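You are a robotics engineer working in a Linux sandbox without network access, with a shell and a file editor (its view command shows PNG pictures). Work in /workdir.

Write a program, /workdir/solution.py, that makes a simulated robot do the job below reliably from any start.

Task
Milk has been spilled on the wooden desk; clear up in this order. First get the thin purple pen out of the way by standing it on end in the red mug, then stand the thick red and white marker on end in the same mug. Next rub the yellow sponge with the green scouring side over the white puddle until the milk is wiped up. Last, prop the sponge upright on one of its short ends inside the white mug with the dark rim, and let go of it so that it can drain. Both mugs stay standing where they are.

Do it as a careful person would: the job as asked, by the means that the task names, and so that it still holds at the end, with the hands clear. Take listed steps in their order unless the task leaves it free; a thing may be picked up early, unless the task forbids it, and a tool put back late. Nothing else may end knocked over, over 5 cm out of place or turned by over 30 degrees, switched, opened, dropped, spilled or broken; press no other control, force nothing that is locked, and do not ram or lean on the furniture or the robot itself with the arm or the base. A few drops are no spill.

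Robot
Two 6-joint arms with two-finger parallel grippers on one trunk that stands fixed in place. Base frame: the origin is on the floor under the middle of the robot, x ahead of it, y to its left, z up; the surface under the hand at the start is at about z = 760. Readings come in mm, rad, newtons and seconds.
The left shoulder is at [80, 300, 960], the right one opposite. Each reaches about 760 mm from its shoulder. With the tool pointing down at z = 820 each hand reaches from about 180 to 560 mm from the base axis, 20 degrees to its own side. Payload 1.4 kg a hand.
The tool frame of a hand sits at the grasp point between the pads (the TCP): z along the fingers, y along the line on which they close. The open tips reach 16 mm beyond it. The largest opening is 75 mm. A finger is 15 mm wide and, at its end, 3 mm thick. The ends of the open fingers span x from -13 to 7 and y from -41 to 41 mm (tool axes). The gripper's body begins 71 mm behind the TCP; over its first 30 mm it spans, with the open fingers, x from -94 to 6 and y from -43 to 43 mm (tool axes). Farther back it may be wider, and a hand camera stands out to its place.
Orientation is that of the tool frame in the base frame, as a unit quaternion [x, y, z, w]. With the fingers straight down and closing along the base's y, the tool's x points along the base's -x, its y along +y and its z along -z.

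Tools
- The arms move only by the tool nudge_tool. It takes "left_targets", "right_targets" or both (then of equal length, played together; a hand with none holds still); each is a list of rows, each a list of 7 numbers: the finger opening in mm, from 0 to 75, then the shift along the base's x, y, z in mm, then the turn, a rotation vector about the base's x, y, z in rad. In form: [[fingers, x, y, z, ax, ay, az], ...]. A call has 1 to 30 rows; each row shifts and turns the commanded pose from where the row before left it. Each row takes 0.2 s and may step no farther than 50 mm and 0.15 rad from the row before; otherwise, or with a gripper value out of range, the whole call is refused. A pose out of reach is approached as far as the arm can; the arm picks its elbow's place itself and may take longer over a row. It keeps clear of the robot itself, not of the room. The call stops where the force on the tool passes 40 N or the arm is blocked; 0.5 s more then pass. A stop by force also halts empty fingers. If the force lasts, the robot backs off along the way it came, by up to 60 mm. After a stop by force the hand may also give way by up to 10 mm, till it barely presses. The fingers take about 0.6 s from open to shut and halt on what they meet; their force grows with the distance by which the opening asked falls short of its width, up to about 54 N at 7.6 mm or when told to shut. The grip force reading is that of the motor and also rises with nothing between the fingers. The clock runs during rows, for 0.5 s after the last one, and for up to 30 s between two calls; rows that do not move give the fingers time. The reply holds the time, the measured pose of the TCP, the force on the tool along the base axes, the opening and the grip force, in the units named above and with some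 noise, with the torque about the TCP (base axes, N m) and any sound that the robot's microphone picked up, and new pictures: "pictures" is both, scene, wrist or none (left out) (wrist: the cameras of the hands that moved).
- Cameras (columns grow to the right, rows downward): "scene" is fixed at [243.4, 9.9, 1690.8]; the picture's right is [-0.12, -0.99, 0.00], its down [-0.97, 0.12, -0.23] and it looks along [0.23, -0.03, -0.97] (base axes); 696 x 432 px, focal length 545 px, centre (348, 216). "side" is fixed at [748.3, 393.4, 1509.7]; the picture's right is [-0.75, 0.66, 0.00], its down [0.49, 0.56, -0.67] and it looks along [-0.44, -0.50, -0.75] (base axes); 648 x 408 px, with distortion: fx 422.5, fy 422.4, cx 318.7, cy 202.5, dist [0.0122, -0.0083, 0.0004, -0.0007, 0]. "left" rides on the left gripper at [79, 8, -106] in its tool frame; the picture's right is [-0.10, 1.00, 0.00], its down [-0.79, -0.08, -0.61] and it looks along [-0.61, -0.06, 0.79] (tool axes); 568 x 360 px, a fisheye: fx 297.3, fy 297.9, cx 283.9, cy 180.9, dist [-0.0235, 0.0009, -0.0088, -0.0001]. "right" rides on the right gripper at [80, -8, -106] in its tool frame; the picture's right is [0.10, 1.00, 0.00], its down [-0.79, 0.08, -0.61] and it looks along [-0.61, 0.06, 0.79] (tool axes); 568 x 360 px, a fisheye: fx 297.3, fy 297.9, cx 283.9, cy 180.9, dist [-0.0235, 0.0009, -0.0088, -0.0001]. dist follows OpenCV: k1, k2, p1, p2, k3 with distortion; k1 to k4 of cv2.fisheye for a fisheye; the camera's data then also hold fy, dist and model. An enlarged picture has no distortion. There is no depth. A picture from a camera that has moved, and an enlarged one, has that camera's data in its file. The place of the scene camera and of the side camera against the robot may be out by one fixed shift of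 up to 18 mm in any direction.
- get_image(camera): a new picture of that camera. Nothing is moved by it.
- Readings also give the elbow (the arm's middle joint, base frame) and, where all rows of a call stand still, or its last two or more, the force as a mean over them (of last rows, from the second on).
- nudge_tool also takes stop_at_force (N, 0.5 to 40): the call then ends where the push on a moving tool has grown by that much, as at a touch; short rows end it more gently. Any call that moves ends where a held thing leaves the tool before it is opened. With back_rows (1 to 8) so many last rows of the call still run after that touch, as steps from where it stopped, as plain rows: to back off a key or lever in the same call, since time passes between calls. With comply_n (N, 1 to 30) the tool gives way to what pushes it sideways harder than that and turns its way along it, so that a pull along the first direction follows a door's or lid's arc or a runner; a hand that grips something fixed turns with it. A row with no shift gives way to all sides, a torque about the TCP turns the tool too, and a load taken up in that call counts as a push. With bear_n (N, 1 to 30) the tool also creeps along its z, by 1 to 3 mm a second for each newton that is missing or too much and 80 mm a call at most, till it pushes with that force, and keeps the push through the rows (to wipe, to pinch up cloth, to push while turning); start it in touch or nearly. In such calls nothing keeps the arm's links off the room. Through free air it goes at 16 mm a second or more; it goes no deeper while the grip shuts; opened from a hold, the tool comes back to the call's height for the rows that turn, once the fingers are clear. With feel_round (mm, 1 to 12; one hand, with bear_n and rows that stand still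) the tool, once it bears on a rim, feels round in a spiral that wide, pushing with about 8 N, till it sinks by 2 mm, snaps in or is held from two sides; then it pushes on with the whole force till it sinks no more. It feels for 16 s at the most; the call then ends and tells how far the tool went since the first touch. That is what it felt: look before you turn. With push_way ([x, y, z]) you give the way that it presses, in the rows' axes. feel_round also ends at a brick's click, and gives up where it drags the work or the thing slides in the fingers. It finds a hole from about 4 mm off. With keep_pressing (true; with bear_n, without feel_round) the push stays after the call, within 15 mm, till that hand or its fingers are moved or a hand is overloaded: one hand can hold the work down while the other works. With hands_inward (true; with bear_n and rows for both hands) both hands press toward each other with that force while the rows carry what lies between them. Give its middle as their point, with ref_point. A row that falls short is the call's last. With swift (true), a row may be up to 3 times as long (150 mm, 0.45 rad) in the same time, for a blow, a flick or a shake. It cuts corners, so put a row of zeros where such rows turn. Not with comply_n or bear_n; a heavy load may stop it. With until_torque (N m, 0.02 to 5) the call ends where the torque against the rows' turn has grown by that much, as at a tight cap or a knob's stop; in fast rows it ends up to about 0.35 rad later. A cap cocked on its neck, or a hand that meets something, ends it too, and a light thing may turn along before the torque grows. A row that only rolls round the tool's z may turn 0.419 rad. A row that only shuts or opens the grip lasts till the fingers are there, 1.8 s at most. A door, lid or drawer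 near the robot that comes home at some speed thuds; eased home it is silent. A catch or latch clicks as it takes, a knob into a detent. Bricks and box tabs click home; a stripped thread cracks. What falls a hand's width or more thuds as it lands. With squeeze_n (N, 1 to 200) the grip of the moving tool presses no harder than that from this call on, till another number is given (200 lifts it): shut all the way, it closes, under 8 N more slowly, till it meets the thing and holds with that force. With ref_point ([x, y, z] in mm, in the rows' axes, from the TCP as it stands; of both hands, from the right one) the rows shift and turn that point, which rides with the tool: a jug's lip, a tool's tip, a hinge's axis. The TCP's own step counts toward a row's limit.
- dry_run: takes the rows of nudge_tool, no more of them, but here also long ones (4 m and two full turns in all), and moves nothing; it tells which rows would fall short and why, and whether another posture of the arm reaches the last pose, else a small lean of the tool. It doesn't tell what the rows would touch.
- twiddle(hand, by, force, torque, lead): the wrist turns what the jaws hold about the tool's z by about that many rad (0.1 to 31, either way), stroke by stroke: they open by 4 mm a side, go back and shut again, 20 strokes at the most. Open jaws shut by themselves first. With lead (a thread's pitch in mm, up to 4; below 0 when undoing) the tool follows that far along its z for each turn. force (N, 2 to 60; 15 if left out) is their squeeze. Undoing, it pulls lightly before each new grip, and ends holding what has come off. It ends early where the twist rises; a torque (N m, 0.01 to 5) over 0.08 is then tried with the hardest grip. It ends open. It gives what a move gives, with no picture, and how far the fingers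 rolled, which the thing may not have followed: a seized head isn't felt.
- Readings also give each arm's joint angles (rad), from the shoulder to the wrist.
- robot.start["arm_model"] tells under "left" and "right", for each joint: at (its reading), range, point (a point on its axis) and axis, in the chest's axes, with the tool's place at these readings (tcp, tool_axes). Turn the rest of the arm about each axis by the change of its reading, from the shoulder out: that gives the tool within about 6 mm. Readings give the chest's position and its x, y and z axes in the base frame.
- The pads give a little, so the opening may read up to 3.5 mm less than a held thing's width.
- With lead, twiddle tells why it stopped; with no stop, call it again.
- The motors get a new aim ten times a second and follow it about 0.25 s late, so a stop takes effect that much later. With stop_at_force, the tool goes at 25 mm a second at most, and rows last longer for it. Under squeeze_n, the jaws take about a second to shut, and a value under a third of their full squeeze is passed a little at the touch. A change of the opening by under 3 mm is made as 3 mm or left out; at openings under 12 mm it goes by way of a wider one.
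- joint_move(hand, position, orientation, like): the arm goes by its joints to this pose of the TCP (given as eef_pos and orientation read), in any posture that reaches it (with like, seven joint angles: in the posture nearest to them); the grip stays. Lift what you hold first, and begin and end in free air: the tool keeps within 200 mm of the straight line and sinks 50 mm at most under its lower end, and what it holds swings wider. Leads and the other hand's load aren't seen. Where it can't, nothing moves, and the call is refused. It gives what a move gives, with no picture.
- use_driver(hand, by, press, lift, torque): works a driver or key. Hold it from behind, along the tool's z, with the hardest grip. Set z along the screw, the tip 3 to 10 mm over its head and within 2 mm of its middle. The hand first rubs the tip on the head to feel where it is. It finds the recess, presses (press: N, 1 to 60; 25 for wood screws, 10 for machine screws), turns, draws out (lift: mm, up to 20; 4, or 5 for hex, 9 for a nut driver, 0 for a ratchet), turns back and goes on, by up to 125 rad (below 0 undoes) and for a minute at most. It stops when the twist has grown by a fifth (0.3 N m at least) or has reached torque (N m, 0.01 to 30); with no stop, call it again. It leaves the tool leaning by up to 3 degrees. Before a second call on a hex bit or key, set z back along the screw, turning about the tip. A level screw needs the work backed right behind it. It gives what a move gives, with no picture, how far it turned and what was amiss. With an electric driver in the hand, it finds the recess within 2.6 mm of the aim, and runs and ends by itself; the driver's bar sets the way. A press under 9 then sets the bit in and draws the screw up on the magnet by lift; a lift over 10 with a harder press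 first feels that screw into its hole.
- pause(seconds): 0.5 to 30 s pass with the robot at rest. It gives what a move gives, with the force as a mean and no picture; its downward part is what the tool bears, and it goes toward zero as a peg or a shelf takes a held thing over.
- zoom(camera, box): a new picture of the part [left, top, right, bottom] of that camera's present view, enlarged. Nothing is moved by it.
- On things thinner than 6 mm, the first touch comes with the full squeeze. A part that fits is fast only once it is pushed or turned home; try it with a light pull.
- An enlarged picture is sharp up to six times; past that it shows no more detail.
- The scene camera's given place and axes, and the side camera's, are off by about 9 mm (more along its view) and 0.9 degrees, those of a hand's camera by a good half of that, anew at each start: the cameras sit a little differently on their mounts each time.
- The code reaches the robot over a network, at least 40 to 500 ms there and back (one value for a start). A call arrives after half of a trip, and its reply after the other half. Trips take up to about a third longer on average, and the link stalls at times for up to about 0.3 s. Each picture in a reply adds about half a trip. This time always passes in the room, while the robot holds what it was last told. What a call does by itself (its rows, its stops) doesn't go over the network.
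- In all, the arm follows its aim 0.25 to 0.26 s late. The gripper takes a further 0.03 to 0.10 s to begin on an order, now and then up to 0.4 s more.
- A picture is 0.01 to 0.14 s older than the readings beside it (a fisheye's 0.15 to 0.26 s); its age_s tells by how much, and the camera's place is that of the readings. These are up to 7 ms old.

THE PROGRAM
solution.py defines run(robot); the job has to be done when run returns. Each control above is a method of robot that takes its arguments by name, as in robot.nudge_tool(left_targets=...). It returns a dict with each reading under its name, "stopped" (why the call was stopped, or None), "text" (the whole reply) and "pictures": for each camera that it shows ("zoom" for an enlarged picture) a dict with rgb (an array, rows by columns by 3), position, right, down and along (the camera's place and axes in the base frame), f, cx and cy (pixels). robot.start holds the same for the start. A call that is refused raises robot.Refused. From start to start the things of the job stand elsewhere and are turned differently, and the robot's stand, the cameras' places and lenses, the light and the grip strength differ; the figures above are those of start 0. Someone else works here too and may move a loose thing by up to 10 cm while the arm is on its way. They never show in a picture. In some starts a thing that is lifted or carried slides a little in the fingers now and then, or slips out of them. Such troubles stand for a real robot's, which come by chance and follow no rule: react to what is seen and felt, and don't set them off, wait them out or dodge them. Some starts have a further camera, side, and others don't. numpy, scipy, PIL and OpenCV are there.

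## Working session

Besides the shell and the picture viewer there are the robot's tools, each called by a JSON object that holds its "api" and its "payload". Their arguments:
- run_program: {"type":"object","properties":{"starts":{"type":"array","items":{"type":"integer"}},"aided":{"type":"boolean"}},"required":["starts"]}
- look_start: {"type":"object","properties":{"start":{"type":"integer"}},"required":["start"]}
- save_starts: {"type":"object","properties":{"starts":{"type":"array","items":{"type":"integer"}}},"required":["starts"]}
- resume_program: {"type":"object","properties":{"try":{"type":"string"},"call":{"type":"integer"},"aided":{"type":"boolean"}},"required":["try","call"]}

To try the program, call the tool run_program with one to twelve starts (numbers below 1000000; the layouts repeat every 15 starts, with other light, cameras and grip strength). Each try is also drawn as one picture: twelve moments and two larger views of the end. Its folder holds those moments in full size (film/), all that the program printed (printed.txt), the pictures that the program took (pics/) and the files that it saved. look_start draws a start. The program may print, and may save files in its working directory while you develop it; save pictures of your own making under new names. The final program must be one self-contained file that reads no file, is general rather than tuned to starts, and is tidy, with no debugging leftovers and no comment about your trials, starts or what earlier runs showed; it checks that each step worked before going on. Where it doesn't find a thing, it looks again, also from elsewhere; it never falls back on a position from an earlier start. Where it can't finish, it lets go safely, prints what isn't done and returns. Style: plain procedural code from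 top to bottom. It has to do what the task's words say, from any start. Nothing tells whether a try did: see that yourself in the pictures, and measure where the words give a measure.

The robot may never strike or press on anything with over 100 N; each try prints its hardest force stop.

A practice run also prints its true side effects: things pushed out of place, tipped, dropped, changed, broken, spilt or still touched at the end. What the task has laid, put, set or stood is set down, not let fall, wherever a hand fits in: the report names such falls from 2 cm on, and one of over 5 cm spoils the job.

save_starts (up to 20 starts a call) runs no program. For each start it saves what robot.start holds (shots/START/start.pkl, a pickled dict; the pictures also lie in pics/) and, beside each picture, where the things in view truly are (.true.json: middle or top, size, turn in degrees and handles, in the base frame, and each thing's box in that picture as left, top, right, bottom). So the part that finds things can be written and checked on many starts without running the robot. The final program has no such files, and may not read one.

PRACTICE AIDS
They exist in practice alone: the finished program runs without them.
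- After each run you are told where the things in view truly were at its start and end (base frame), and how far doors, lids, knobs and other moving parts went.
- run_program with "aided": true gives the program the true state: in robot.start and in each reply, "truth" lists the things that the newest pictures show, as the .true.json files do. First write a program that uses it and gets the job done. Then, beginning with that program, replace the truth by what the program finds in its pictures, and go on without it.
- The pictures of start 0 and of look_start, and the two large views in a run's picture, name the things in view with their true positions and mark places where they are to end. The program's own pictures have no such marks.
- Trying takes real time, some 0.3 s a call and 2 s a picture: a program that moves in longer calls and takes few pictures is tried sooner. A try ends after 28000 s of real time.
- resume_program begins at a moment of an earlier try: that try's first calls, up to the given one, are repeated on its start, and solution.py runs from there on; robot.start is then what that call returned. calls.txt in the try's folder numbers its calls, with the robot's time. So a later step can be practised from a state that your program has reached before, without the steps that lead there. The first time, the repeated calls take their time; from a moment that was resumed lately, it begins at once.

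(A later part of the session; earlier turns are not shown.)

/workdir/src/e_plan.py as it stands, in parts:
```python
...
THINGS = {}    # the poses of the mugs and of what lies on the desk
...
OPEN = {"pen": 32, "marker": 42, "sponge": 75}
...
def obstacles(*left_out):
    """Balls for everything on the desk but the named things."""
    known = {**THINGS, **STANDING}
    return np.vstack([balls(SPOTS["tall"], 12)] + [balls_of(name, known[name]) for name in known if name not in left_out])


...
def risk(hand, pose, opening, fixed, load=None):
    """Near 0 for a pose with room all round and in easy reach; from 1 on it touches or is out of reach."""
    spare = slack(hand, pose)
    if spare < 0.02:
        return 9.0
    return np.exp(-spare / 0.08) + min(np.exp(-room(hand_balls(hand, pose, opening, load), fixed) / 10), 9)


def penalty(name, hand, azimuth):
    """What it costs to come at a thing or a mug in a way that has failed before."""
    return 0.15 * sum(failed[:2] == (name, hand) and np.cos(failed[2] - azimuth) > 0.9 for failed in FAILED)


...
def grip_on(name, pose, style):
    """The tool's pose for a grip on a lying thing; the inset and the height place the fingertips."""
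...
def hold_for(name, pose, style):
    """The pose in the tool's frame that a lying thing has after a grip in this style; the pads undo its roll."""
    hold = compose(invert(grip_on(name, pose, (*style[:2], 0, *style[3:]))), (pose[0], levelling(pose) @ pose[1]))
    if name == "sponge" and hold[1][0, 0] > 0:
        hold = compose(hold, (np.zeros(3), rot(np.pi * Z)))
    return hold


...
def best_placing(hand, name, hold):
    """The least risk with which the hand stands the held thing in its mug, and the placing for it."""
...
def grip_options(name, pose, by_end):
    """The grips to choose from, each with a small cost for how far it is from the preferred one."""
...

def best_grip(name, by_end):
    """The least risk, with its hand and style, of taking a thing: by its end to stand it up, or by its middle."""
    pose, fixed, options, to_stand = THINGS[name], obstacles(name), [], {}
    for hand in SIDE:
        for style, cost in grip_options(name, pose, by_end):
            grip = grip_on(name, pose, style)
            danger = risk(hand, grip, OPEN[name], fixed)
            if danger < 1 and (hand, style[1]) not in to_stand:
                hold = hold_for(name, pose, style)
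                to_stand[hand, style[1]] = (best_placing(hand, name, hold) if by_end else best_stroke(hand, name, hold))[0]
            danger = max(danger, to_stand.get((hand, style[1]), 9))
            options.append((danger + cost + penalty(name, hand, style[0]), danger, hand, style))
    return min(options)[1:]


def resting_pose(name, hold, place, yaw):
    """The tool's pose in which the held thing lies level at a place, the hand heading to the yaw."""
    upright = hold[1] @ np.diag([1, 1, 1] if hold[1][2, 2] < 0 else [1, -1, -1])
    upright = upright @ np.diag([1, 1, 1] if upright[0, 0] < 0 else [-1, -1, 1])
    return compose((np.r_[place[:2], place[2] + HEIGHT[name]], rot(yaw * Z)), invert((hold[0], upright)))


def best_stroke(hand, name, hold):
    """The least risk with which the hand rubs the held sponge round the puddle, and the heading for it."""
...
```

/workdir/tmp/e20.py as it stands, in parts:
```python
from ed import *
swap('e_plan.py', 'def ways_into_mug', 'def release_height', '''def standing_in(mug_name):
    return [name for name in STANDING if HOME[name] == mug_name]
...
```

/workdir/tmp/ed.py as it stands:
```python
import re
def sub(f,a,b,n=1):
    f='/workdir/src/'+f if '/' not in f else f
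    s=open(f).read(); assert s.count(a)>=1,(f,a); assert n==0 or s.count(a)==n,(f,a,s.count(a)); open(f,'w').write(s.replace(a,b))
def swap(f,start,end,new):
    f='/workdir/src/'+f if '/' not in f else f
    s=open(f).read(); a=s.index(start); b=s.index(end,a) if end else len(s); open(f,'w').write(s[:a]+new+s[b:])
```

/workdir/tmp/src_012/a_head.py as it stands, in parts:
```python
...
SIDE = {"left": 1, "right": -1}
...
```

```bash
cd /workdir && cat > tmp/e21.py <<'EOF'
from ed import *
swap('e_plan.py', 'def best_grip', 'def resting_pose', '''def best_grip(name, by_end):
    """The least risk, with its hand and style, of taking a thing: by its end to stand it up, or by its middle."""
    pose, fixed, options, to_use = THINGS[name], obstacles(name), [], {}
    for hand in SIDE:
        for style, cost in grip_options(name, pose, by_end):
            to_take = risk(hand, grip_on(name, pose, style), OPEN[name], fixed)
            if to_take < 1.3 and (hand, style[1]) not in to_use:
                hold = hold_for(name, pose, style)
                to_use[hand, style[1]] = (best_placing(hand, name, hold) if by_end else best_stroke(hand, name, hold))[0]
            later = to_use.get((hand, style[1]), 9)
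            options.append((to_take + later + cost + penalty(name, hand, style[0]), max(to_take, later / 2), hand, style))
    return min(options)[1:]


''')
EOF
cd tmp && python e21.py && cd .. && bash tmp/build.sh && python tmp/t_plan.py 2>&1 | sed 's/look [^ ]*//g' | cut -c1-230
```

```text
1469 solution.py
0 pen 0.18 l [0.0, 40.0, 0.0] side 0.15 -132 sl 0.25 [0. 0.] rel 3  | marker 0.30 l [64.0, 34.0, 0.0] side 0.59 -138 sl 0.12 [ -0. -14.] rel 3  | 
      wipe 0.19 r [-1.0, 40.0, 0.0] stroke 0.00 0 | rest [440.  60.] 0.03 r [13.0, 34.0, 0.0] side 0.06 -102 sl 0.00 [0. 0.] rel 11  2.3
1 pen 0.13 l [1.0, 40.0, 0.0] side 0.15 -144 sl 0.25 [0. 0.] rel 3  | marker 0.34 l [-86.0, 40.0, 0.0] side 0.68 -150 sl 0.12 [ -0. -14.] rel 3  | 
      wipe 0.43 r [86.0, 14.0, -11.0] stroke 0.00 20 | rest [400. -40.] 0.11 r [7.0, 40.0, 0.0] side 0.23 -120 sl 0.00 [0. 0.] rel 7  3.2
2 pen 0.15 r [10.0, 40.0, 0.0] side 0.30 -84 sl 0.25 [0. 0.] rel 3  | marker 0.37 l [4.0, 34.0, 0.0] side 0.74 84 sl 0.23 [14.  0.] rel 3  | 
      wipe 0.29 r [69.0, 14.0, -11.0] stroke 0.00 20 | rest [400. -60.] 0.14 r [5.0, 40.0, 0.0] side 0.29 108 sl 0.00 [0. 0.] rel 7  2.8
3 pen 0.04 l [16.0, 34.0, 0.0] side 0.09 -132 sl 0.13 [0. 0.] rel 3  | marker 0.25 l [35.0, 34.0, 0.0] side 0.50 -138 sl 0.00 [ -7.  -12.1] rel 3  | 
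      wipe 0.04 r [0.0, 29.0, 0.0] stroke 0.01 20 | rest [400.  60.] 0.03 r [17.0, 34.0, 0.0] side 0.06 120 sl 0.00 [0. 0.] rel 11  2.1
4 pen 0.11 l [302.0, 40.0, 0.0] side 0.23 -144 sl 0.25 [0. 0.] rel 3  | marker 0.41 l [-29.0, 34.0, 0.0] side 0.82 -144 sl 0.23 [ -0. -14.] rel 3  | 
      wipe 0.06 r [4.0, 29.0, 0.0] stroke 0.01 20 | rest [460. -40.] 0.05 r [33.0, 40.0, 0.0] side 0.10 -114 sl 0.00 [0. 0.] rel 7  1.5
5 pen 0.05 l [-11.0, 34.0, 0.0] side 0.09 -132 sl 0.13 [0. 0.] rel 3  | marker 0.25 l [261.0, 34.0, 0.0] side 0.49 -132 sl 0.12 [  7.  -12.1] rel 3  | 
      wipe 0.03 r [1.0, 29.0, 0.0] stroke 0.01 0 | rest [400.  60.] 0.13 r [47.0, 34.0, 0.0] side 0.27 -96 sl 0.00 [0. 0.] rel 11  2.7
6 pen 0.06 l [15.0, 34.0, 0.0] side 0.11 -138 sl 0.13 [0. 0.] rel 3  | marker 0.28 l [309.0, 34.0, 0.0] side 0.56 -138 sl 0.12 [  7.  -12.1] rel 3  | 
      wipe 0.05 r [353.0, 29.0, 0.0] stroke 0.00 60 | rest [400.  20.] 0.14 r [13.0, 40.0, 0.0] side 0.29 -108 sl 0.00 [0. 0.] rel 7  2.1
7 pen 0.16 l [0.0, 40.0, 0.0] side 0.20 -138 sl 0.13 [0. 0.] rel 3  | marker 0.31 l [280.0, 34.0, 0.0] side 0.63 -144 sl 0.00 [ -7.  -12.1] rel 3  | 
      wipe 0.02 r [0.0, 29.0, 0.0] stroke 0.01 20 | rest [380.   0.] 0.01 r [13.0, 34.0, 0.0] side 0.01 120 sl 0.00 [0. 0.] rel 11  3.9
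8 pen 0.11 l [5.0, 40.0, 0.0] side 0.23 -144 sl 0.25 [0. 0.] rel 3  | marker 0.41 l [-56.0, 34.0, 0.0] side 0.82 -144 sl 0.23 [ -0. -14.] rel 3  | 
      wipe 0.15 r [113.0, 14.0, -11.0] stroke 0.01 20 | rest [440. -40.] 0.07 r [34.0, 40.0, 0.0] side 0.14 -120 sl 0.00 [0. 0.] rel 7  2.1
9 pen 0.25 l [3.0, 40.0, 0.0] side 0.09 -132 sl 0.13 [0. 0.] rel 3  | marker 0.25 l [314.0, 34.0, 0.0] side 0.50 -138 sl 0.00 [ -7.  -12.1] rel 3  | 
      wipe 0.07 r [0.0, 40.0, -6.0] stroke 0.00 0 | rest [420.  60.] 0.20 r [15.0, 40.0, 0.0] side 0.39 -102 sl 0.00 [0. 0.] rel 7  2.2
10 pen 0.07 l [355.0, 34.0, 0.0] side 0.14 -138 sl 0.13 [0. 0.] rel 3  | marker 0.29 l [-93.0, 34.0, 0.0] side 0.57 -138 sl 0.12 [  7.  -12.1] rel 3  | 
      wipe 0.27 r [79.0, 14.0, -6.0] stroke 0.01 20 | rest [400.  60.] 0.01 r [17.0, 34.0, 0.0] side 0.03 -102 sl 0.00 [0. 0.] rel 11  2.7
11 pen 0.07 l [12.0, 40.0, 0.0] side 0.13 -138 sl 0.13 [0. 0.] rel 3  | marker 0.25 l [275.0, 40.0, 0.0] side 0.51 -138 sl 0.12 [  7.  -12.1] rel 3  | 
      wipe 0.07 r [-1.0, 29.0, 0.0] stroke 0.00 60 | rest [400.  -0.] 0.16 r [11.0, 40.0, 0.0] side 0.31 114 sl 0.00 [0. 0.] rel 7  3.3
12 pen 0.04 l [12.0, 34.0, 0.0] side 0.09 -132 sl 0.13 [0. 0.] rel 3  | marker 0.25 l [328.0, 34.0, 0.0] side 0.50 -138 sl 0.00 [ -7.  -12.1] rel 3  | 
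      wipe 0.06 r [0.0, 29.0, 0.0] stroke 0.01 20 | rest [400.  60.] 0.01 r [17.0, 34.0, 0.0] side 0.03 126 sl 0.00 [0. 0.] rel 11  1.8
13 pen 0.17 l [-2.0, 40.0, 0.0] side 0.33 -138 sl 0.25 [0. 0.] rel 3  | marker 0.42 l [272.0, 34.0, 0.0] side 0.84 -138 sl 0.23 [ -0. -14.] rel 3  | 
      wipe 0.08 r [0.0, 40.0, 0.0] stroke 0.00 40 | rest [460.  40.] 0.19 r [10.0, 40.0, 0.0] side 0.38 -108 sl 0.00 [0. 0.] rel 7  2.4
14 pen 0.06 l [-6.0, 40.0, 0.0] side 0.12 -138 sl 0.13 [0. 0.] rel 3  | marker 0.28 l [333.0, 34.0, 0.0] side 0.56 -138 sl 0.12 [  7.  -12.1] rel 3  | 
      wipe 0.22 r [103.0, 14.0, -11.0] stroke 0.00 40 | rest [400.  -0.] 0.05 r [11.0, 34.0, 0.0] side 0.09 120 sl 0.00 [0. 0.] rel 11  2.3
```

{"api": "run_program", "payload": {"starts": [17,18,19,20,21,22,23,24,25,26,29,31], "aided": true}}

```text
start 17: the program ran to its end; ended at 376 s after 230 calls; force stops 0; side effects: none; picture: runs/014_start17/film.png
truly, at the start (base frame, mm): pen middle [514.0, -83.0, 765.0], turned -170.0 degrees; mug middle [542.0, -1.0, 807.0], turned 172.0 degrees; marker pen middle [442.0, 145.0, 769.0], turned 4.0 degrees; sponge middle [554.0, -196.0, 776.0]; enamel mug middle [528.0, -323.0, 800.0], turned 14.0 degrees; step four button middle [563.0, 288.0, 800.0], slid to -0.0 (shut 0.0, open 3.0); step three button middle [563.0, 324.0, 800.0], slid to -0.0 (shut 0.0, open 3.0); step five button middle [563.0, 252.0, 800.0], slid to -0.0 (shut 0.0, open 3.0); step two button middle [563.0, 360.0, 800.0], slid to -0.0 (shut 0.0, open 3.0); step six button middle [563.0, 216.0, 800.0], slid to -0.0 (shut 0.0, open 3.0); step one button middle [563.0, 396.0, 800.0], slid to -0.0 (shut 0.0, open 3.0); step seven button middle [563.0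, 180.0, 800.0], slid to -0.0 (shut 0.0, open 3.0); pattern clear button middle [619.0, 320.0, 808.0], slid to -0.0 (shut 0.0, open 3.0); tap tempo button middle [619.0, 270.0, 808.0], slid to -0.0 (shut 0.0, open 3.0); step eight button middle [563.0, 144.0, 800.0], slid to -0.0 (shut 0.0, open 3.0); dust cloth middle [487.0, -496.0, 761.0], its own corners [[383.0, -596.0, 761.0], [581.0, -600.0, 762.0], [585.0, -402.0, 762.0], [391.0, -397.0, 762.0]], 100% lying open
truly, at the end (base frame, mm): pen middle [555.0, -19.0, 826.0], turned -124.0 degrees; mug middle [542.0, -1.0, 807.0], turned 172.0 degrees; marker pen middle [539.0, -1.0, 834.0], turned 28.0 degrees; sponge middle [514.0, -329.0, 811.0]; enamel mug middle [527.0, -323.0, 800.0], turned 15.0 degrees; dust cloth middle [487.0, -496.0, 761.0], its own corners [[383.0, -596.0, 761.0], [581.0, -600.0, 762.0], [585.0, -402.0, 762.0], [391.0, -397.0, 762.0]], 100% lying open; step two button middle [563.0, 360.0, 800.0], slid to -0.0 (shut 0.0, open 3.0); step three button middle [563.0, 324.0, 800.0], slid to -0.0 (shut 0.0, open 3.0); step one button middle [563.0, 396.0, 800.0], slid to -0.0 (shut 0.0, open 3.0); step four button middle [563.0, 288.0, 800.0], slid to -0.0 (shut 0.0, open 3.0); step five button middle [563.0, 252.0, 800.0], slid to -0.0 (shut 0.0, open 3.0); step six button middle [563.0, 216.0, 800.0], slid to -0.0 (shut 0.0, open 3.0); step seven button middle [563.0, 180.0, 800.0], slid to -0.0 (shut 0.0, open 3.0); master fader middle [526.0, 580.0, 817.0], slid to -0.0 (shut 0.0, open 110.0); pattern clear button middle [619.0, 320.0, 808.0], slid to -0.0 (shut 0.0, open 3.0); drum machine start button middle [619.0, 385.0, 808.0], slid to -0.0 (shut 0.0, open 3.0)
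truly, parts that move: step four button slides from 0 (shut) to 3 (open) mm: -0 at the start, -0 to -0 on the way, -0 at the end; step three button slides from 0 (shut) to 3 (open) mm: -0 at the start, -0 to -0 on the way, -0 at the end; step five button slides from 0 (shut) to 3 (open) mm: -0 at the start, -0 to -0 on the way, -0 at the end; step two button slides from 0 (shut) to 3 (open) mm: -0 at the start, -0 to -0 on the way, -0 at the end; step six button slides from 0 (shut) to 3 (open) mm: -0 at the start, -0 to -0 on the way, -0 at the end; step one button slides from 0 (shut) to 3 (open) mm: -0 at the start, -0 to -0 on the way, -0 at the end; step seven button slides from 0 (shut) to 3 (open) mm: -0 at the start, -0 to -0 on the way, -0 at the end; pattern clear button slides from 0 (shut) to 3 (open) mm: -0 at the start, -0 to -0 on the way, -0 at the end
114.2 Setback: the marker has not gone into the red mug
371.2 END

start 18: the program ran to its end; ended at 210 s after 182 calls; force stops 0; side effects: none; picture: runs/014_start18/film.png
truly, at the start (base frame, mm): pen middle [476.0, 31.0, 765.0], turned 16.0 degrees; mug middle [548.0, 120.0, 807.0], turned 0.0 degrees; marker pen middle [408.0, 232.0, 769.0], turned 35.0 degrees; sponge middle [540.0, -60.0, 776.0]; enamel mug middle [498.0, -202.0, 800.0], turned 120.0 degrees; dust cloth middle [487.0, -396.0, 761.0], its own corners [[383.0, -496.0, 761.0], [581.0, -500.0, 762.0], [585.0, -302.0, 762.0], [391.0, -297.0, 762.0]], 100% lying open; step six button middle [563.0, 316.0, 800.0], slid to -0.0 (shut 0.0, open 3.0); step seven button middle [563.0, 280.0, 800.0], slid to -0.0 (shut 0.0, open 3.0); step five button middle [563.0, 352.0, 800.0], slid to -0.0 (shut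 0.0, open 3.0); step eight button middle [563.0, 244.0, 800.0], slid to -0.0 (shut 0.0, open 3.0); step four button middle [563.0, 388.0, 800.0], slid to -0.0 (shut 0.0, open 3.0); step three button middle [563.0, 424.0, 800.0], slid to -0.0 (shut 0.0, open 3.0); step two button middle [563.0, 460.0, 800.0], slid to -0.0 (shut 0.0, open 3.0); tap tempo button middle [619.0, 370.0, 808.0], slid to -0.0 (shut 0.0, open 3.0); pattern clear button middle [619.0, 420.0, 808.0], slid to -0.0 (shut 0.0, open 3.0); drum machine middle [625.0, 370.0, 790.0], turned -90.0 degrees
truly, at the end (base frame, mm): pen middle [510.0, 112.0, 829.0], turned 17.0 degrees; mug middle [548.0, 120.0, 807.0], turned 0.0 degrees; marker pen middle [531.0, 134.0, 834.0], turned -71.0 degrees; sponge middle [507.0, -215.0, 811.0]; enamel mug middle [497.0, -202.0, 800.0], turned 120.0 degrees; dust cloth middle [487.0, -396.0, 761.0], its own corners [[383.0, -496.0, 761.0], [581.0, -500.0, 762.0], [585.0, -302.0, 762.0], [391.0, -297.0, 762.0]], 100% lying open; step five button middle [563.0, 352.0, 800.0], slid to -0.0 (shut 0.0, open 3.0); step six button middle [563.0, 316.0, 800.0], slid to -0.0 (shut 0.0, open 3.0); step four button middle [563.0, 388.0, 800.0], slid to -0.0 (shut 0.0, open 3.0); step seven button middle [563.0, 280.0, 800.0], slid to -0.0 (shut 0.0, open 3.0); step three button middle [563.0, 424.0, 800.0], slid to -0.0 (shut 0.0, open 3.0); step eight button middle [563.0, 244.0, 800.0], slid to -0.0 (shut 0.0, open 3.0); step two button middle [563.0, 460.0, 800.0], slid to -0.0 (shut 0.0, open 3.0); step one button middle [563.0, 496.0, 800.0], slid to -0.0 (shut 0.0, open 3.0); tap tempo button middle [619.0, 370.0, 808.0], slid to -0.0 (shut 0.0, open 3.0); pattern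 clear button middle [619.0, 420.0, 808.0], slid to -0.0 (shut 0.0, open 3.0)
truly, parts that move: step six button slides from 0 (shut) to 3 (open) mm: -0 at the start, -0 to -0 on the way, -0 at the end; step seven button slides from 0 (shut) to 3 (open) mm: -0 at the start, -0 to -0 on the way, -0 at the end; step five button slides from 0 (shut) to 3 (open) mm: -0 at the start, -0 to -0 on the way, -0 at the end; step eight button slides from 0 (shut) to 3 (open) mm: -0 at the start, -0 to -0 on the way, -0 at the end; step four button slides from 0 (shut) to 3 (open) mm: -0 at the start, -0 to -0 on the way, -0 at the end; step three button slides from 0 (shut) to 3 (open) mm: -0 at the start, -0 to -0 on the way, -0 at the end; step two button slides from 0 (shut) to 3 (open) mm: -0 at the start, -0 to -0 on the way, -0 at the end; tap tempo button slides from 0 (shut) to 3 (open) mm: -0 at the start, -0 to -0 on the way, -0 at the end
207.4 END

start 19: the program ran to its end; ended at 362 s after 246 calls; force stops 0; side effects: none; picture: runs/014_start19/film.png
truly, at the start (base frame, mm): pen middle [487.0, -46.0, 765.0], turned 122.0 degrees; mug middle [598.0, 20.0, 807.0], turned 0.0 degrees; marker pen middle [460.0, 179.0, 769.0], turned -29.0 degrees; sponge middle [595.0, -174.0, 776.0]; enamel mug middle [530.0, -301.0, 800.0], turned 27.0 degrees; step four button middle [613.0, 288.0, 800.0], slid to -0.0 (shut 0.0, open 3.0); step three button middle [613.0, 324.0, 800.0], slid to -0.0 (shut 0.0, open 3.0); step five button middle [613.0, 252.0, 800.0], slid to -0.0 (shut 0.0, open 3.0); step two button middle [613.0, 360.0, 800.0], slid to -0.0 (shut 0.0, open 3.0); step six button middle [613.0, 216.0, 800.0], slid to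 -0.0 (shut 0.0, open 3.0); step one button middle [613.0, 396.0, 800.0], slid to -0.0 (shut 0.0, open 3.0); step seven button middle [613.0, 180.0, 800.0], slid to -0.0 (shut 0.0, open 3.0); dust cloth middle [537.0, -496.0, 761.0], its own corners [[433.0, -596.0, 761.0], [631.0, -600.0, 762.0], [635.0, -402.0, 762.0], [441.0, -397.0, 762.0]], 100% lying open; step eight button middle [613.0, 144.0, 800.0], slid to -0.0 (shut 0.0, open 3.0); pattern clear button middle [669.0, 320.0, 808.0], slid to -0.0 (shut 0.0, open 3.0); tap tempo button middle [669.0, 270.0, 808.0], slid to -0.0 (shut 0.0, open 3.0)
truly, at the end (base frame, mm): pen middle [558.0, 21.0, 827.0], turned 147.0 degrees; mug middle [595.0, 19.0, 807.0], turned -4.0 degrees; marker pen middle [577.0, 43.0, 834.0], turned -44.0 degrees; sponge middle [516.0, -310.0, 811.0]; enamel mug middle [530.0, -302.0, 800.0], turned 25.0 degrees; dust cloth middle [537.0, -496.0, 761.0], its own corners [[433.0, -596.0, 761.0], [631.0, -600.0, 762.0], [635.0, -402.0, 762.0], [441.0, -397.0, 762.0]], 100% lying open; step two button middle [613.0, 360.0, 800.0], slid to -0.0 (shut 0.0, open 3.0); step three button middle [613.0, 324.0, 800.0], slid to -0.0 (shut 0.0, open 3.0); step one button middle [613.0, 396.0, 800.0], slid to -0.0 (shut 0.0, open 3.0); step four button middle [613.0, 288.0, 800.0], slid to -0.0 (shut 0.0, open 3.0); step five button middle [613.0, 252.0, 800.0], slid to -0.0 (shut 0.0, open 3.0); step six button middle [613.0, 216.0, 800.0], slid to -0.0 (shut 0.0, open 3.0); master fader middle [576.0, 580.0, 817.0], slid to -0.0 (shut 0.0, open 110.0); step seven button middle [613.0, 180.0, 800.0], slid to -0.0 (shut 0.0, open 3.0); pattern clear button middle [669.0, 320.0, 808.0], slid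 to -0.0 (shut 0.0, open 3.0); drum machine start button middle [669.0, 385.0, 808.0], slid to -0.0 (shut 0.0, open 3.0)
truly, parts that move: step four button slides from 0 (shut) to 3 (open) mm: -0 at the start, -0 to -0 on the way, -0 at the end; step three button slides from 0 (shut) to 3 (open) mm: -0 at the start, -0 to -0 on the way, -0 at the end; step five button slides from 0 (shut) to 3 (open) mm: -0 at the start, -0 to -0 on the way, -0 at the end; step two button slides from 0 (shut) to 3 (open) mm: -0 at the start, -0 to -0 on the way, -0 at the end; step six button slides from 0 (shut) to 3 (open) mm: -0 at the start, -0 to -0 on the way, -0 at the end; step one button slides from 0 (shut) to 3 (open) mm: -0 at the start, -0 to -0 on the way, -0 at the end; step seven button slides from 0 (shut) to 3 (open) mm: -0 at the start, -0 to -0 on the way, -0 at the end; step eight button slides from 0 (shut) to 3 (open) mm: -0 at the start, -0 to -0 on the way, -0 at the end
108.5 Setback: the marker has not gone into the red mug
143.7 Setback: the marker is moved
358.3 END

start 20: the program ran to its end; ended at 223 s after 193 calls; force stops 0; side effects: none; picture: runs/014_start20/film.png
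truly, at the start (base frame, mm): pen middle [453.0, 19.0, 765.0], turned -11.0 degrees; mug middle [514.0, 128.0, 807.0], turned -59.0 degrees; marker pen middle [402.0, 225.0, 769.0], turned 81.0 degrees; sponge middle [531.0, -55.0, 776.0]; enamel mug middle [464.0, -195.0, 800.0], turned 157.0 degrees; dust cloth middle [487.0, -396.0, 761.0], its own corners [[383.0, -496.0, 761.0], [581.0, -500.0, 762.0], [585.0, -302.0, 762.0], [391.0, -297.0, 762.0]], 100% lying open; step six button middle [563.0, 316.0, 800.0], slid to -0.0 (shut 0.0, open 3.0); step seven button middle [563.0, 280.0, 800.0], slid to -0.0 (shut 0.0, open 3.0); step five button middle [563.0, 352.0, 800.0], slid to -0.0 (shut 0.0, open 3.0); step eight button middle [563.0, 244.0, 800.0], slid to -0.0 (shut 0.0, open 3.0); step four button middle [563.0, 388.0, 800.0], slid to -0.0 (shut 0.0, open 3.0); step three button middle [563.0, 424.0, 800.0], slid to -0.0 (shut 0.0, open 3.0); tap tempo button middle [619.0, 370.0, 808.0], slid to -0.0 (shut 0.0, open 3.0); step two button middle [563.0, 460.0, 800.0], slid to -0.0 (shut 0.0, open 3.0); pattern clear button middle [619.0, 420.0, 808.0], slid to -0.0 (shut 0.0, open 3.0); drum machine middle [625.0, 370.0, 790.0], turned -90.0 degrees
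truly, at the end (base frame, mm): pen middle [489.0, 133.0, 828.0], turned 14.0 degrees; mug middle [514.0, 128.0, 807.0], turned -59.0 degrees; marker pen middle [505.0, 157.0, 834.0], turned -79.0 degrees; sponge middle [478.0, -203.0, 811.0]; enamel mug middle [464.0, -195.0, 800.0], turned 157.0 degrees; dust cloth middle [487.0, -396.0, 761.0], its own corners [[383.0, -496.0, 761.0], [581.0, -500.0, 762.0], [585.0, -302.0, 762.0], [391.0, -297.0, 762.0]], 100% lying open; step five button middle [563.0, 352.0, 800.0], slid to -0.0 (shut 0.0, open 3.0); step six button middle [563.0, 316.0, 800.0], slid to -0.0 (shut 0.0, open 3.0); step four button middle [563.0, 388.0, 800.0], slid to -0.0 (shut 0.0, open 3.0); step seven button middle [563.0, 280.0, 800.0], slid to -0.0 (shut 0.0, open 3.0); step three button middle [563.0, 424.0, 800.0], slid to -0.0 (shut 0.0, open 3.0); step eight button middle [563.0, 244.0, 800.0], slid to -0.0 (shut 0.0, open 3.0); step two button middle [563.0, 460.0, 800.0], slid to -0.0 (shut 0.0, open 3.0); step one button middle [563.0, 496.0, 800.0], slid to -0.0 (shut 0.0, open 3.0); tap tempo button middle [619.0, 370.0, 808.0], slid to -0.0 (shut 0.0, open 3.0); pattern clear button middle [619.0, 420.0, 808.0], slid to -0.0 (shut 0.0, open 3.0)
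truly, parts that move: step six button slides from 0 (shut) to 3 (open) mm: -0 at the start, -0 to -0 on the way, -0 at the end; step seven button slides from 0 (shut) to 3 (open) mm: -0 at the start, -0 to -0 on the way, -0 at the end; step five button slides from 0 (shut) to 3 (open) mm: -0 at the start, -0 to -0 on the way, -0 at the end; step eight button slides from 0 (shut) to 3 (open) mm: -0 at the start, -0 to -0 on the way, -0 at the end; step four button slides from 0 (shut) to 3 (open) mm: -0 at the start, -0 to -0 on the way, -0 at the end; step three button slides from 0 (shut) to 3 (open) mm: -0 at the start, -0 to -0 on the way, -0 at the end; tap tempo button slides from 0 (shut) to 3 (open) mm: -0 at the start, -0 to -0 on the way, -0 at the end; step two button slides from 0 (shut) to 3 (open) mm: -0 at the start, -0 to -0 on the way, -0 at the end
220.6 END

start 21: the program ran to its end; ended at 267 s after 193 calls; force stops 0; side effects: none; picture: runs/014_start21/film.png
truly, at the start (base frame, mm): pen middle [501.0, -16.0, 765.0], turned 15.0 degrees; mug middle [548.0, 70.0, 807.0], turned 0.0 degrees; marker pen middle [430.0, 227.0, 769.0], turned 129.0 degrees; sponge middle [548.0, -128.0, 776.0]; enamel mug middle [518.0, -270.0, 800.0], turned -153.0 degrees; step five button middle [563.0, 302.0, 800.0], slid to -0.0 (shut 0.0, open 3.0); step six button middle [563.0, 266.0, 800.0], slid to -0.0 (shut 0.0, open 3.0); step four button middle [563.0, 338.0, 800.0], slid to -0.0 (shut 0.0, open 3.0); step seven button middle [563.0, 230.0, 800.0], slid to -0.0 (shut 0.0, open 3.0); step three button middle [563.0, 374.0, 800.0], slid to -0.0 (shut 0.0, open 3.0); dust cloth middle [487.0, -446.0, 761.0], its own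 corners [[383.0, -546.0, 761.0], [581.0, -550.0, 762.0], [585.0, -352.0, 762.0], [391.0, -347.0, 762.0]], 100% lying open; step eight button middle [563.0, 194.0, 800.0], slid to -0.0 (shut 0.0, open 3.0); step two button middle [563.0, 410.0, 800.0], slid to -0.0 (shut 0.0, open 3.0); step one button middle [563.0, 446.0, 800.0], slid to -0.0 (shut 0.0, open 3.0); tap tempo button middle [619.0, 320.0, 808.0], slid to -0.0 (shut 0.0, open 3.0); pattern clear button middle [619.0, 370.0, 808.0], slid to -0.0 (shut 0.0, open 3.0)
truly, at the end (base frame, mm): pen middle [511.0, 64.0, 829.0], turned 15.0 degrees; mug middle [548.0, 70.0, 807.0], turned 0.0 degrees; marker pen middle [518.0, 77.0, 830.0], turned 180.0 degrees; sponge middle [533.0, -264.0, 811.0]; enamel mug middle [518.0, -270.0, 800.0], turned -153.0 degrees; dust cloth middle [487.0, -446.0, 761.0], its own corners [[383.0, -546.0, 761.0], [581.0, -550.0, 762.0], [585.0, -352.0, 762.0], [391.0, -347.0, 762.0]], 100% lying open; step four button middle [563.0, 338.0, 800.0], slid to -0.0 (shut 0.0, open 3.0); step three button middle [563.0, 374.0, 800.0], slid to -0.0 (shut 0.0, open 3.0); step five button middle [563.0, 302.0, 800.0], slid to -0.0 (shut 0.0, open 3.0); step two button middle [563.0, 410.0, 800.0], slid to -0.0 (shut 0.0, open 3.0); step six button middle [563.0, 266.0, 800.0], slid to -0.0 (shut 0.0, open 3.0); step one button middle [563.0, 446.0, 800.0], slid to -0.0 (shut 0.0, open 3.0); step seven button middle [563.0, 230.0, 800.0], slid to -0.0 (shut 0.0, open 3.0); step eight button middle [563.0, 194.0, 800.0], slid to -0.0 (shut 0.0, open 3.0); pattern clear button middle [619.0, 370.0, 808.0], slid to -0.0 (shut 0.0, open 3.0); tap tempo button middle [619.0, 320.0, 808.0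], slid to -0.0 (shut 0.0, open 3.0)
truly, parts that move: step five button slides from 0 (shut) to 3 (open) mm: -0 at the start, -0 to -0 on the way, -0 at the end; step six button slides from 0 (shut) to 3 (open) mm: -0 at the start, -0 to -0 on the way, -0 at the end; step four button slides from 0 (shut) to 3 (open) mm: -0 at the start, -0 to -0 on the way, -0 at the end; step seven button slides from 0 (shut) to 3 (open) mm: -0 at the start, -0 to -0 on the way, -0 at the end; step three button slides from 0 (shut) to 3 (open) mm: -0 at the start, -0 to -0 on the way, -0 at the end; step eight button slides from 0 (shut) to 3 (open) mm: -0 at the start, -0 to -0 on the way, -0 at the end; step two button slides from 0 (shut) to 3 (open) mm: -0 at the start, -0 to -0 on the way, -0 at the end; step one button slides from 0 (shut) to 3 (open) mm: -0 at the start, -0 to -0 on the way, -0 at the end
263.4 END

start 22: the program ran to its end; ended at 223 s after 187 calls; force stops 0; side effects: none; picture: runs/014_start22/film.png
truly, at the start (base frame, mm): pen middle [495.0, -20.0, 765.0], turned 0.0 degrees; mug middle [514.0, 65.0, 807.0], turned -150.0 degrees; marker pen middle [367.0, 180.0, 769.0], turned 100.0 degrees; sponge middle [540.0, -110.0, 776.0]; enamel mug middle [463.0, -268.0, 800.0], turned -64.0 degrees; step five button middle [563.0, 302.0, 800.0], slid to -0.0 (shut 0.0, open 3.0); step four button middle [563.0, 338.0, 800.0], slid to -0.0 (shut 0.0, open 3.0); step six button middle [563.0, 266.0, 800.0], slid to -0.0 (shut 0.0, open 3.0); step three button middle [563.0, 374.0, 800.0], slid to -0.0 (shut 0.0, open 3.0); step seven button middle [563.0, 230.0, 800.0], slid to -0.0 (shut 0.0, open 3.0); dust cloth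 middle [487.0, -446.0, 761.0], its own corners [[383.0, -546.0, 761.0], [581.0, -550.0, 762.0], [585.0, -352.0, 762.0], [391.0, -347.0, 762.0]], 100% lying open; step two button middle [563.0, 410.0, 800.0], slid to -0.0 (shut 0.0, open 3.0); step eight button middle [563.0, 194.0, 800.0], slid to -0.0 (shut 0.0, open 3.0); step one button middle [563.0, 446.0, 800.0], slid to -0.0 (shut 0.0, open 3.0); tap tempo button middle [619.0, 320.0, 808.0], slid to -0.0 (shut 0.0, open 3.0); pattern clear button middle [619.0, 370.0, 808.0], slid to -0.0 (shut 0.0, open 3.0)
truly, at the end (base frame, mm): pen middle [510.0, 72.0, 828.0], turned 3.0 degrees; mug middle [514.0, 65.0, 807.0], turned -150.0 degrees; marker pen middle [521.0, 80.0, 828.0], turned 164.0 degrees; sponge middle [458.0, -257.0, 811.0]; enamel mug middle [462.0, -268.0, 800.0], turned -63.0 degrees; dust cloth middle [487.0, -446.0, 761.0], its own corners [[383.0, -546.0, 761.0], [581.0, -550.0, 762.0], [585.0, -352.0, 762.0], [391.0, -347.0, 762.0]], 100% lying open; step four button middle [563.0, 338.0, 800.0], slid to -0.0 (shut 0.0, open 3.0); step three button middle [563.0, 374.0, 800.0], slid to -0.0 (shut 0.0, open 3.0); step five button middle [563.0, 302.0, 800.0], slid to -0.0 (shut 0.0, open 3.0); step two button middle [563.0, 410.0, 800.0], slid to -0.0 (shut 0.0, open 3.0); step six button middle [563.0, 266.0, 800.0], slid to -0.0 (shut 0.0, open 3.0); step one button middle [563.0, 446.0, 800.0], slid to -0.0 (shut 0.0, open 3.0); step seven button middle [563.0, 230.0, 800.0], slid to -0.0 (shut 0.0, open 3.0); step eight button middle [563.0, 194.0, 800.0], slid to -0.0 (shut 0.0, open 3.0); pattern clear button middle [619.0, 370.0, 808.0], slid to -0.0 (shut 0.0, open 3.0); tap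 tempo button middle [619.0, 320.0, 808.0], slid to -0.0 (shut 0.0, open 3.0)
truly, parts that move: step five button slides from 0 (shut) to 3 (open) mm: -0 at the start, -0 to -0 on the way, -0 at the end; step four button slides from 0 (shut) to 3 (open) mm: -0 at the start, -0 to -0 on the way, -0 at the end; step six button slides from 0 (shut) to 3 (open) mm: -0 at the start, -0 to -0 on the way, -0 at the end; step three button slides from 0 (shut) to 3 (open) mm: -0 at the start, -0 to -0 on the way, -0 at the end; step seven button slides from 0 (shut) to 3 (open) mm: -0 at the start, -0 to -0 on the way, -0 at the end; step two button slides from 0 (shut) to 3 (open) mm: -0 at the start, -0 to -0 on the way, -0 at the end; step eight button slides from 0 (shut) to 3 (open) mm: -0 at the start, -0 to -0 on the way, -0 at the end; step one button slides from 0 (shut) to 3 (open) mm: -0 at the start, -0 to -0 on the way, -0 at the end
220.2 END

start 23: the program ran to its end; ended at 303 s after 181 calls; force stops 0; side effects: none; picture: runs/014_start23/film.png
truly, at the start (base frame, mm): pen middle [525.0, -49.0, 765.0], turned 5.0 degrees; mug middle [598.0, 20.0, 807.0], turned 0.0 degrees; marker pen middle [440.0, 179.0, 769.0], turned -56.0 degrees; sponge middle [581.0, -144.0, 776.0]; enamel mug middle [515.0, -312.0, 800.0], turned 17.0 degrees; step four button middle [613.0, 288.0, 800.0], slid to -0.0 (shut 0.0, open 3.0); step three button middle [613.0, 324.0, 800.0], slid to -0.0 (shut 0.0, open 3.0); step five button middle [613.0, 252.0, 800.0], slid to -0.0 (shut 0.0, open 3.0); step two button middle [613.0, 360.0, 800.0], slid to -0.0 (shut 0.0, open 3.0); step six button middle [613.0, 216.0, 800.0], slid to -0.0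 (shut 0.0, open 3.0); step one button middle [613.0, 396.0, 800.0], slid to -0.0 (shut 0.0, open 3.0); step seven button middle [613.0, 180.0, 800.0], slid to -0.0 (shut 0.0, open 3.0); dust cloth middle [537.0, -496.0, 761.0], its own corners [[433.0, -596.0, 761.0], [631.0, -600.0, 762.0], [635.0, -402.0, 762.0], [441.0, -397.0, 762.0]], 100% lying open; step eight button middle [613.0, 144.0, 800.0], slid to -0.0 (shut 0.0, open 3.0); pattern clear button middle [669.0, 320.0, 808.0], slid to -0.0 (shut 0.0, open 3.0); tap tempo button middle [669.0, 270.0, 808.0], slid to -0.0 (shut 0.0, open 3.0)
truly, at the end (base frame, mm): pen middle [566.0, 27.0, 827.0], turned -27.0 degrees; mug middle [598.0, 20.0, 807.0], turned 0.0 degrees; marker pen middle [570.0, 10.0, 830.0], turned -7.0 degrees; sponge middle [501.0, -316.0, 811.0]; enamel mug middle [514.0, -312.0, 800.0], turned 16.0 degrees; dust cloth middle [537.0, -496.0, 761.0], its own corners [[433.0, -596.0, 761.0], [631.0, -600.0, 762.0], [635.0, -402.0, 762.0], [441.0, -397.0, 762.0]], 100% lying open; step two button middle [613.0, 360.0, 800.0], slid to -0.0 (shut 0.0, open 3.0); step three button middle [613.0, 324.0, 800.0], slid to -0.0 (shut 0.0, open 3.0); step one button middle [613.0, 396.0, 800.0], slid to -0.0 (shut 0.0, open 3.0); step four button middle [613.0, 288.0, 800.0], slid to -0.0 (shut 0.0, open 3.0); step five button middle [613.0, 252.0, 800.0], slid to -0.0 (shut 0.0, open 3.0); step six button middle [613.0, 216.0, 800.0], slid to -0.0 (shut 0.0, open 3.0); master fader middle [576.0, 580.0, 817.0], slid to -0.0 (shut 0.0, open 110.0); step seven button middle [613.0, 180.0, 800.0], slid to -0.0 (shut 0.0, open 3.0); pattern clear button middle [669.0, 320.0, 808.0], slid to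 -0.0 (shut 0.0, open 3.0); drum machine start button middle [669.0, 385.0, 808.0], slid to -0.0 (shut 0.0, open 3.0)
truly, parts that move: step four button slides from 0 (shut) to 3 (open) mm: -0 at the start, -0 to -0 on the way, -0 at the end; step three button slides from 0 (shut) to 3 (open) mm: -0 at the start, -0 to -0 on the way, -0 at the end; step five button slides from 0 (shut) to 3 (open) mm: -0 at the start, -0 to -0 on the way, -0 at the end; step two button slides from 0 (shut) to 3 (open) mm: -0 at the start, -0 to -0 on the way, -0 at the end; step six button slides from 0 (shut) to 3 (open) mm: -0 at the start, -0 to -0 on the way, -0 at the end; step one button slides from 0 (shut) to 3 (open) mm: -0 at the start, -0 to -0 on the way, -0 at the end; step seven button slides from 0 (shut) to 3 (open) mm: -0 at the start, -0 to -0 on the way, -0 at the end; step eight button slides from 0 (shut) to 3 (open) mm: -0 at the start, -0 to -0 on the way, -0 at the end
298.8 END

start 24: the program ran to its end; ended at 83 s after 55 calls; force stops 0; side effects: sponge was laid on the spill, not wiped over it; picture: runs/014_start24/film.png
truly, at the start (base frame, mm): pen middle [515.0, 43.0, 765.0], turned 3.0 degrees; mug middle [548.0, 120.0, 807.0], turned 0.0 degrees; marker pen middle [438.0, 250.0, 769.0], turned 134.0 degrees; sponge middle [540.0, -60.0, 776.0]; enamel mug middle [542.0, -180.0, 800.0], turned -170.0 degrees; dust cloth middle [487.0, -396.0, 761.0], its own corners [[383.0, -496.0, 761.0], [581.0, -500.0, 762.0], [585.0, -302.0, 762.0], [391.0, -297.0, 762.0]], 100% lying open; step six button middle [563.0, 316.0, 800.0], slid to -0.0 (shut 0.0, open 3.0); step seven button middle [563.0, 280.0, 800.0],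 slid to -0.0 (shut 0.0, open 3.0); step five button middle [563.0, 352.0, 800.0], slid to -0.0 (shut 0.0, open 3.0); step eight button middle [563.0, 244.0, 800.0], slid to -0.0 (shut 0.0, open 3.0); step four button middle [563.0, 388.0, 800.0], slid to -0.0 (shut 0.0, open 3.0); step three button middle [563.0, 424.0, 800.0], slid to -0.0 (shut 0.0, open 3.0); tap tempo button middle [619.0, 370.0, 808.0], slid to -0.0 (shut 0.0, open 3.0); step two button middle [563.0, 460.0, 800.0], slid to -0.0 (shut 0.0, open 3.0); pattern clear button middle [619.0, 420.0, 808.0], slid to -0.0 (shut 0.0, open 3.0); drum machine middle [625.0, 370.0, 790.0], turned -90.0 degrees
truly, at the end (base frame, mm): pen middle [515.0, 43.0, 765.0], turned 3.0 degrees; mug middle [548.0, 120.0, 807.0], turned 0.0 degrees; marker pen middle [438.0, 250.0, 769.0], turned 134.0 degrees; sponge middle [540.0, -60.0, 776.0]; enamel mug middle [458.0, -224.0, 800.0], turned -171.0 degrees; dust cloth middle [487.0, -396.0, 761.0], its own corners [[383.0, -496.0, 761.0], [581.0, -500.0, 762.0], [585.0, -302.0, 762.0], [391.0, -297.0, 762.0]], 100% lying open; step five button middle [563.0, 352.0, 800.0], slid to -0.0 (shut 0.0, open 3.0); step six button middle [563.0, 316.0, 800.0], slid to -0.0 (shut 0.0, open 3.0); step four button middle [563.0, 388.0, 800.0], slid to -0.0 (shut 0.0, open 3.0); step seven button middle [563.0, 280.0, 800.0], slid to -0.0 (shut 0.0, open 3.0); step three button middle [563.0, 424.0, 800.0], slid to -0.0 (shut 0.0, open 3.0); step eight button middle [563.0, 244.0, 800.0], slid to -0.0 (shut 0.0, open 3.0); step two button middle [563.0, 460.0, 800.0], slid to -0.0 (shut 0.0, open 3.0); step one button middle [563.0, 496.0, 800.0], slid to -0.0 (shut 0.0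, open 3.0); tap tempo button middle [619.0, 370.0, 808.0], slid to -0.0 (shut 0.0, open 3.0); pattern clear button middle [619.0, 420.0, 808.0], slid to -0.0 (shut 0.0, open 3.0)
truly, parts that move: step six button slides from 0 (shut) to 3 (open) mm: -0 at the start, -0 to -0 on the way, -0 at the end; step seven button slides from 0 (shut) to 3 (open) mm: -0 at the start, -0 to -0 on the way, -0 at the end; step five button slides from 0 (shut) to 3 (open) mm: -0 at the start, -0 to -0 on the way, -0 at the end; step eight button slides from 0 (shut) to 3 (open) mm: -0 at the start, -0 to -0 on the way, -0 at the end; step four button slides from 0 (shut) to 3 (open) mm: -0 at the start, -0 to -0 on the way, -0 at the end; step three button slides from 0 (shut) to 3 (open) mm: -0 at the start, -0 to -0 on the way, -0 at the end; tap tempo button slides from 0 (shut) to 3 (open) mm: -0 at the start, -0 to -0 on the way, -0 at the end; step two button slides from 0 (shut) to 3 (open) mm: -0 at the start, -0 to -0 on the way, -0 at the end
11.6 MOVED neighbour
11.6 Setback: there is no room for the hand at the pen
24.4 MOVED neighbour
24.4 Setback: there is no room for the hand at the pen
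37.0 MOVED neighbour
37.0 Setback: there is no room for the hand at the pen
49.6 MOVED neighbour
49.6 Setback: there is no room for the hand at the pen
62.1 MOVED neighbour
62.1 Setback: there is no room for the hand at the pen
74.3 MOVED neighbour
74.3 Setback: there is no room for the hand at the pen
79.9 Not done: stand the pen in the red mug
79.9 Not done: stand the marker in the red mug
79.9 Not done: wipe up the milk
79.9 Not done: stand the sponge in the white mug
79.9 END

start 25: the program ran to its end; ended at 238 s after 178 calls; force stops 0; side effects: none; picture: runs/014_start25/film.png
truly, at the start (base frame, mm): pen middle [487.0, 11.0, 765.0], turned 175.0 degrees; mug middle [555.0, 108.0, 807.0], turned 102.0 degrees; marker pen middle [395.0, 197.0, 769.0], turned -93.0 degrees; sponge middle [528.0, -65.0, 776.0]; enamel mug middle [457.0, -203.0, 800.0], turned 54.0 degrees; dust cloth middle [487.0, -396.0, 761.0], its own corners [[383.0, -496.0, 761.0], [581.0, -500.0, 762.0], [585.0, -302.0, 762.0], [391.0, -297.0, 762.0]], 100% lying open; step six button middle [563.0, 316.0, 800.0], slid to -0.0 (shut 0.0, open 3.0); step seven button middle [563.0, 280.0, 800.0], slid to -0.0 (shut 0.0, open 3.0); step five button middle [563.0, 352.0, 800.0], slid to -0.0 (shut 0.0, open 3.0); step eight button middle [563.0, 244.0, 800.0], slid to -0.0 (shut 0.0, open 3.0); step four button middle [563.0, 388.0, 800.0], slid to -0.0 (shut 0.0, open 3.0); step three button middle [563.0, 424.0, 800.0], slid to -0.0 (shut 0.0, open 3.0); step two button middle [563.0, 460.0, 800.0], slid to -0.0 (shut 0.0, open 3.0); tap tempo button middle [619.0, 370.0, 808.0], slid to -0.0 (shut 0.0, open 3.0); pattern clear button middle [619.0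, 420.0, 808.0], slid to -0.0 (shut 0.0, open 3.0); step one button middle [563.0, 496.0, 800.0], slid to -0.0 (shut 0.0, open 3.0)
truly, at the end (base frame, mm): pen middle [539.0, 81.0, 829.0], turned -177.0 degrees; mug middle [555.0, 108.0, 807.0], turned 102.0 degrees; marker pen middle [548.0, 99.0, 831.0], turned -7.0 degrees; sponge middle [449.0, -215.0, 811.0]; enamel mug middle [456.0, -204.0, 800.0], turned 52.0 degrees; dust cloth middle [487.0, -396.0, 761.0], its own corners [[383.0, -496.0, 761.0], [581.0, -500.0, 762.0], [585.0, -302.0, 762.0], [391.0, -297.0, 762.0]], 100% lying open; step five button middle [563.0, 352.0, 800.0], slid to -0.0 (shut 0.0, open 3.0); step six button middle [563.0, 316.0, 800.0], slid to -0.0 (shut 0.0, open 3.0); step four button middle [563.0, 388.0, 800.0], slid to -0.0 (shut 0.0, open 3.0); step seven button middle [563.0, 280.0, 800.0], slid to -0.0 (shut 0.0, open 3.0); step three button middle [563.0, 424.0, 800.0], slid to -0.0 (shut 0.0, open 3.0); step eight button middle [563.0, 244.0, 800.0], slid to -0.0 (shut 0.0, open 3.0); step two button middle [563.0, 460.0, 800.0], slid to -0.0 (shut 0.0, open 3.0); step one button middle [563.0, 496.0, 800.0], slid to -0.0 (shut 0.0, open 3.0); tap tempo button middle [619.0, 370.0, 808.0], slid to -0.0 (shut 0.0, open 3.0); pattern clear button middle [619.0, 420.0, 808.0], slid to -0.0 (shut 0.0, open 3.0)
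truly, parts that move: step six button slides from 0 (shut) to 3 (open) mm: -0 at the start, -0 to -0 on the way, -0 at the end; step seven button slides from 0 (shut) to 3 (open) mm: -0 at the start, -0 to -0 on the way, -0 at the end; step five button slides from 0 (shut) to 3 (open) mm: -0 at the start, -0 to -0 on the way, -0 at the end; step eight button slides from 0 (shut) to 3 (open) mm: -0 at the start, -0 to -0 on the way, -0 at the end; step four button slides from 0 (shut) to 3 (open) mm: -0 at the start, -0 to -0 on the way, -0 at the end; step three button slides from 0 (shut) to 3 (open) mm: -0 at the start, -0 to -0 on the way, -0 at the end; step two button slides from 0 (shut) to 3 (open) mm: -0 at the start, -0 to -0 on the way, -0 at the end; tap tempo button slides from 0 (shut) to 3 (open) mm: -0 at the start, -0 to -0 on the way, -0 at the end
234.8 END

start 26: the program ran to its end; ended at 242 s after 189 calls; force stops 0; side effects: none; picture: runs/014_start26/film.png
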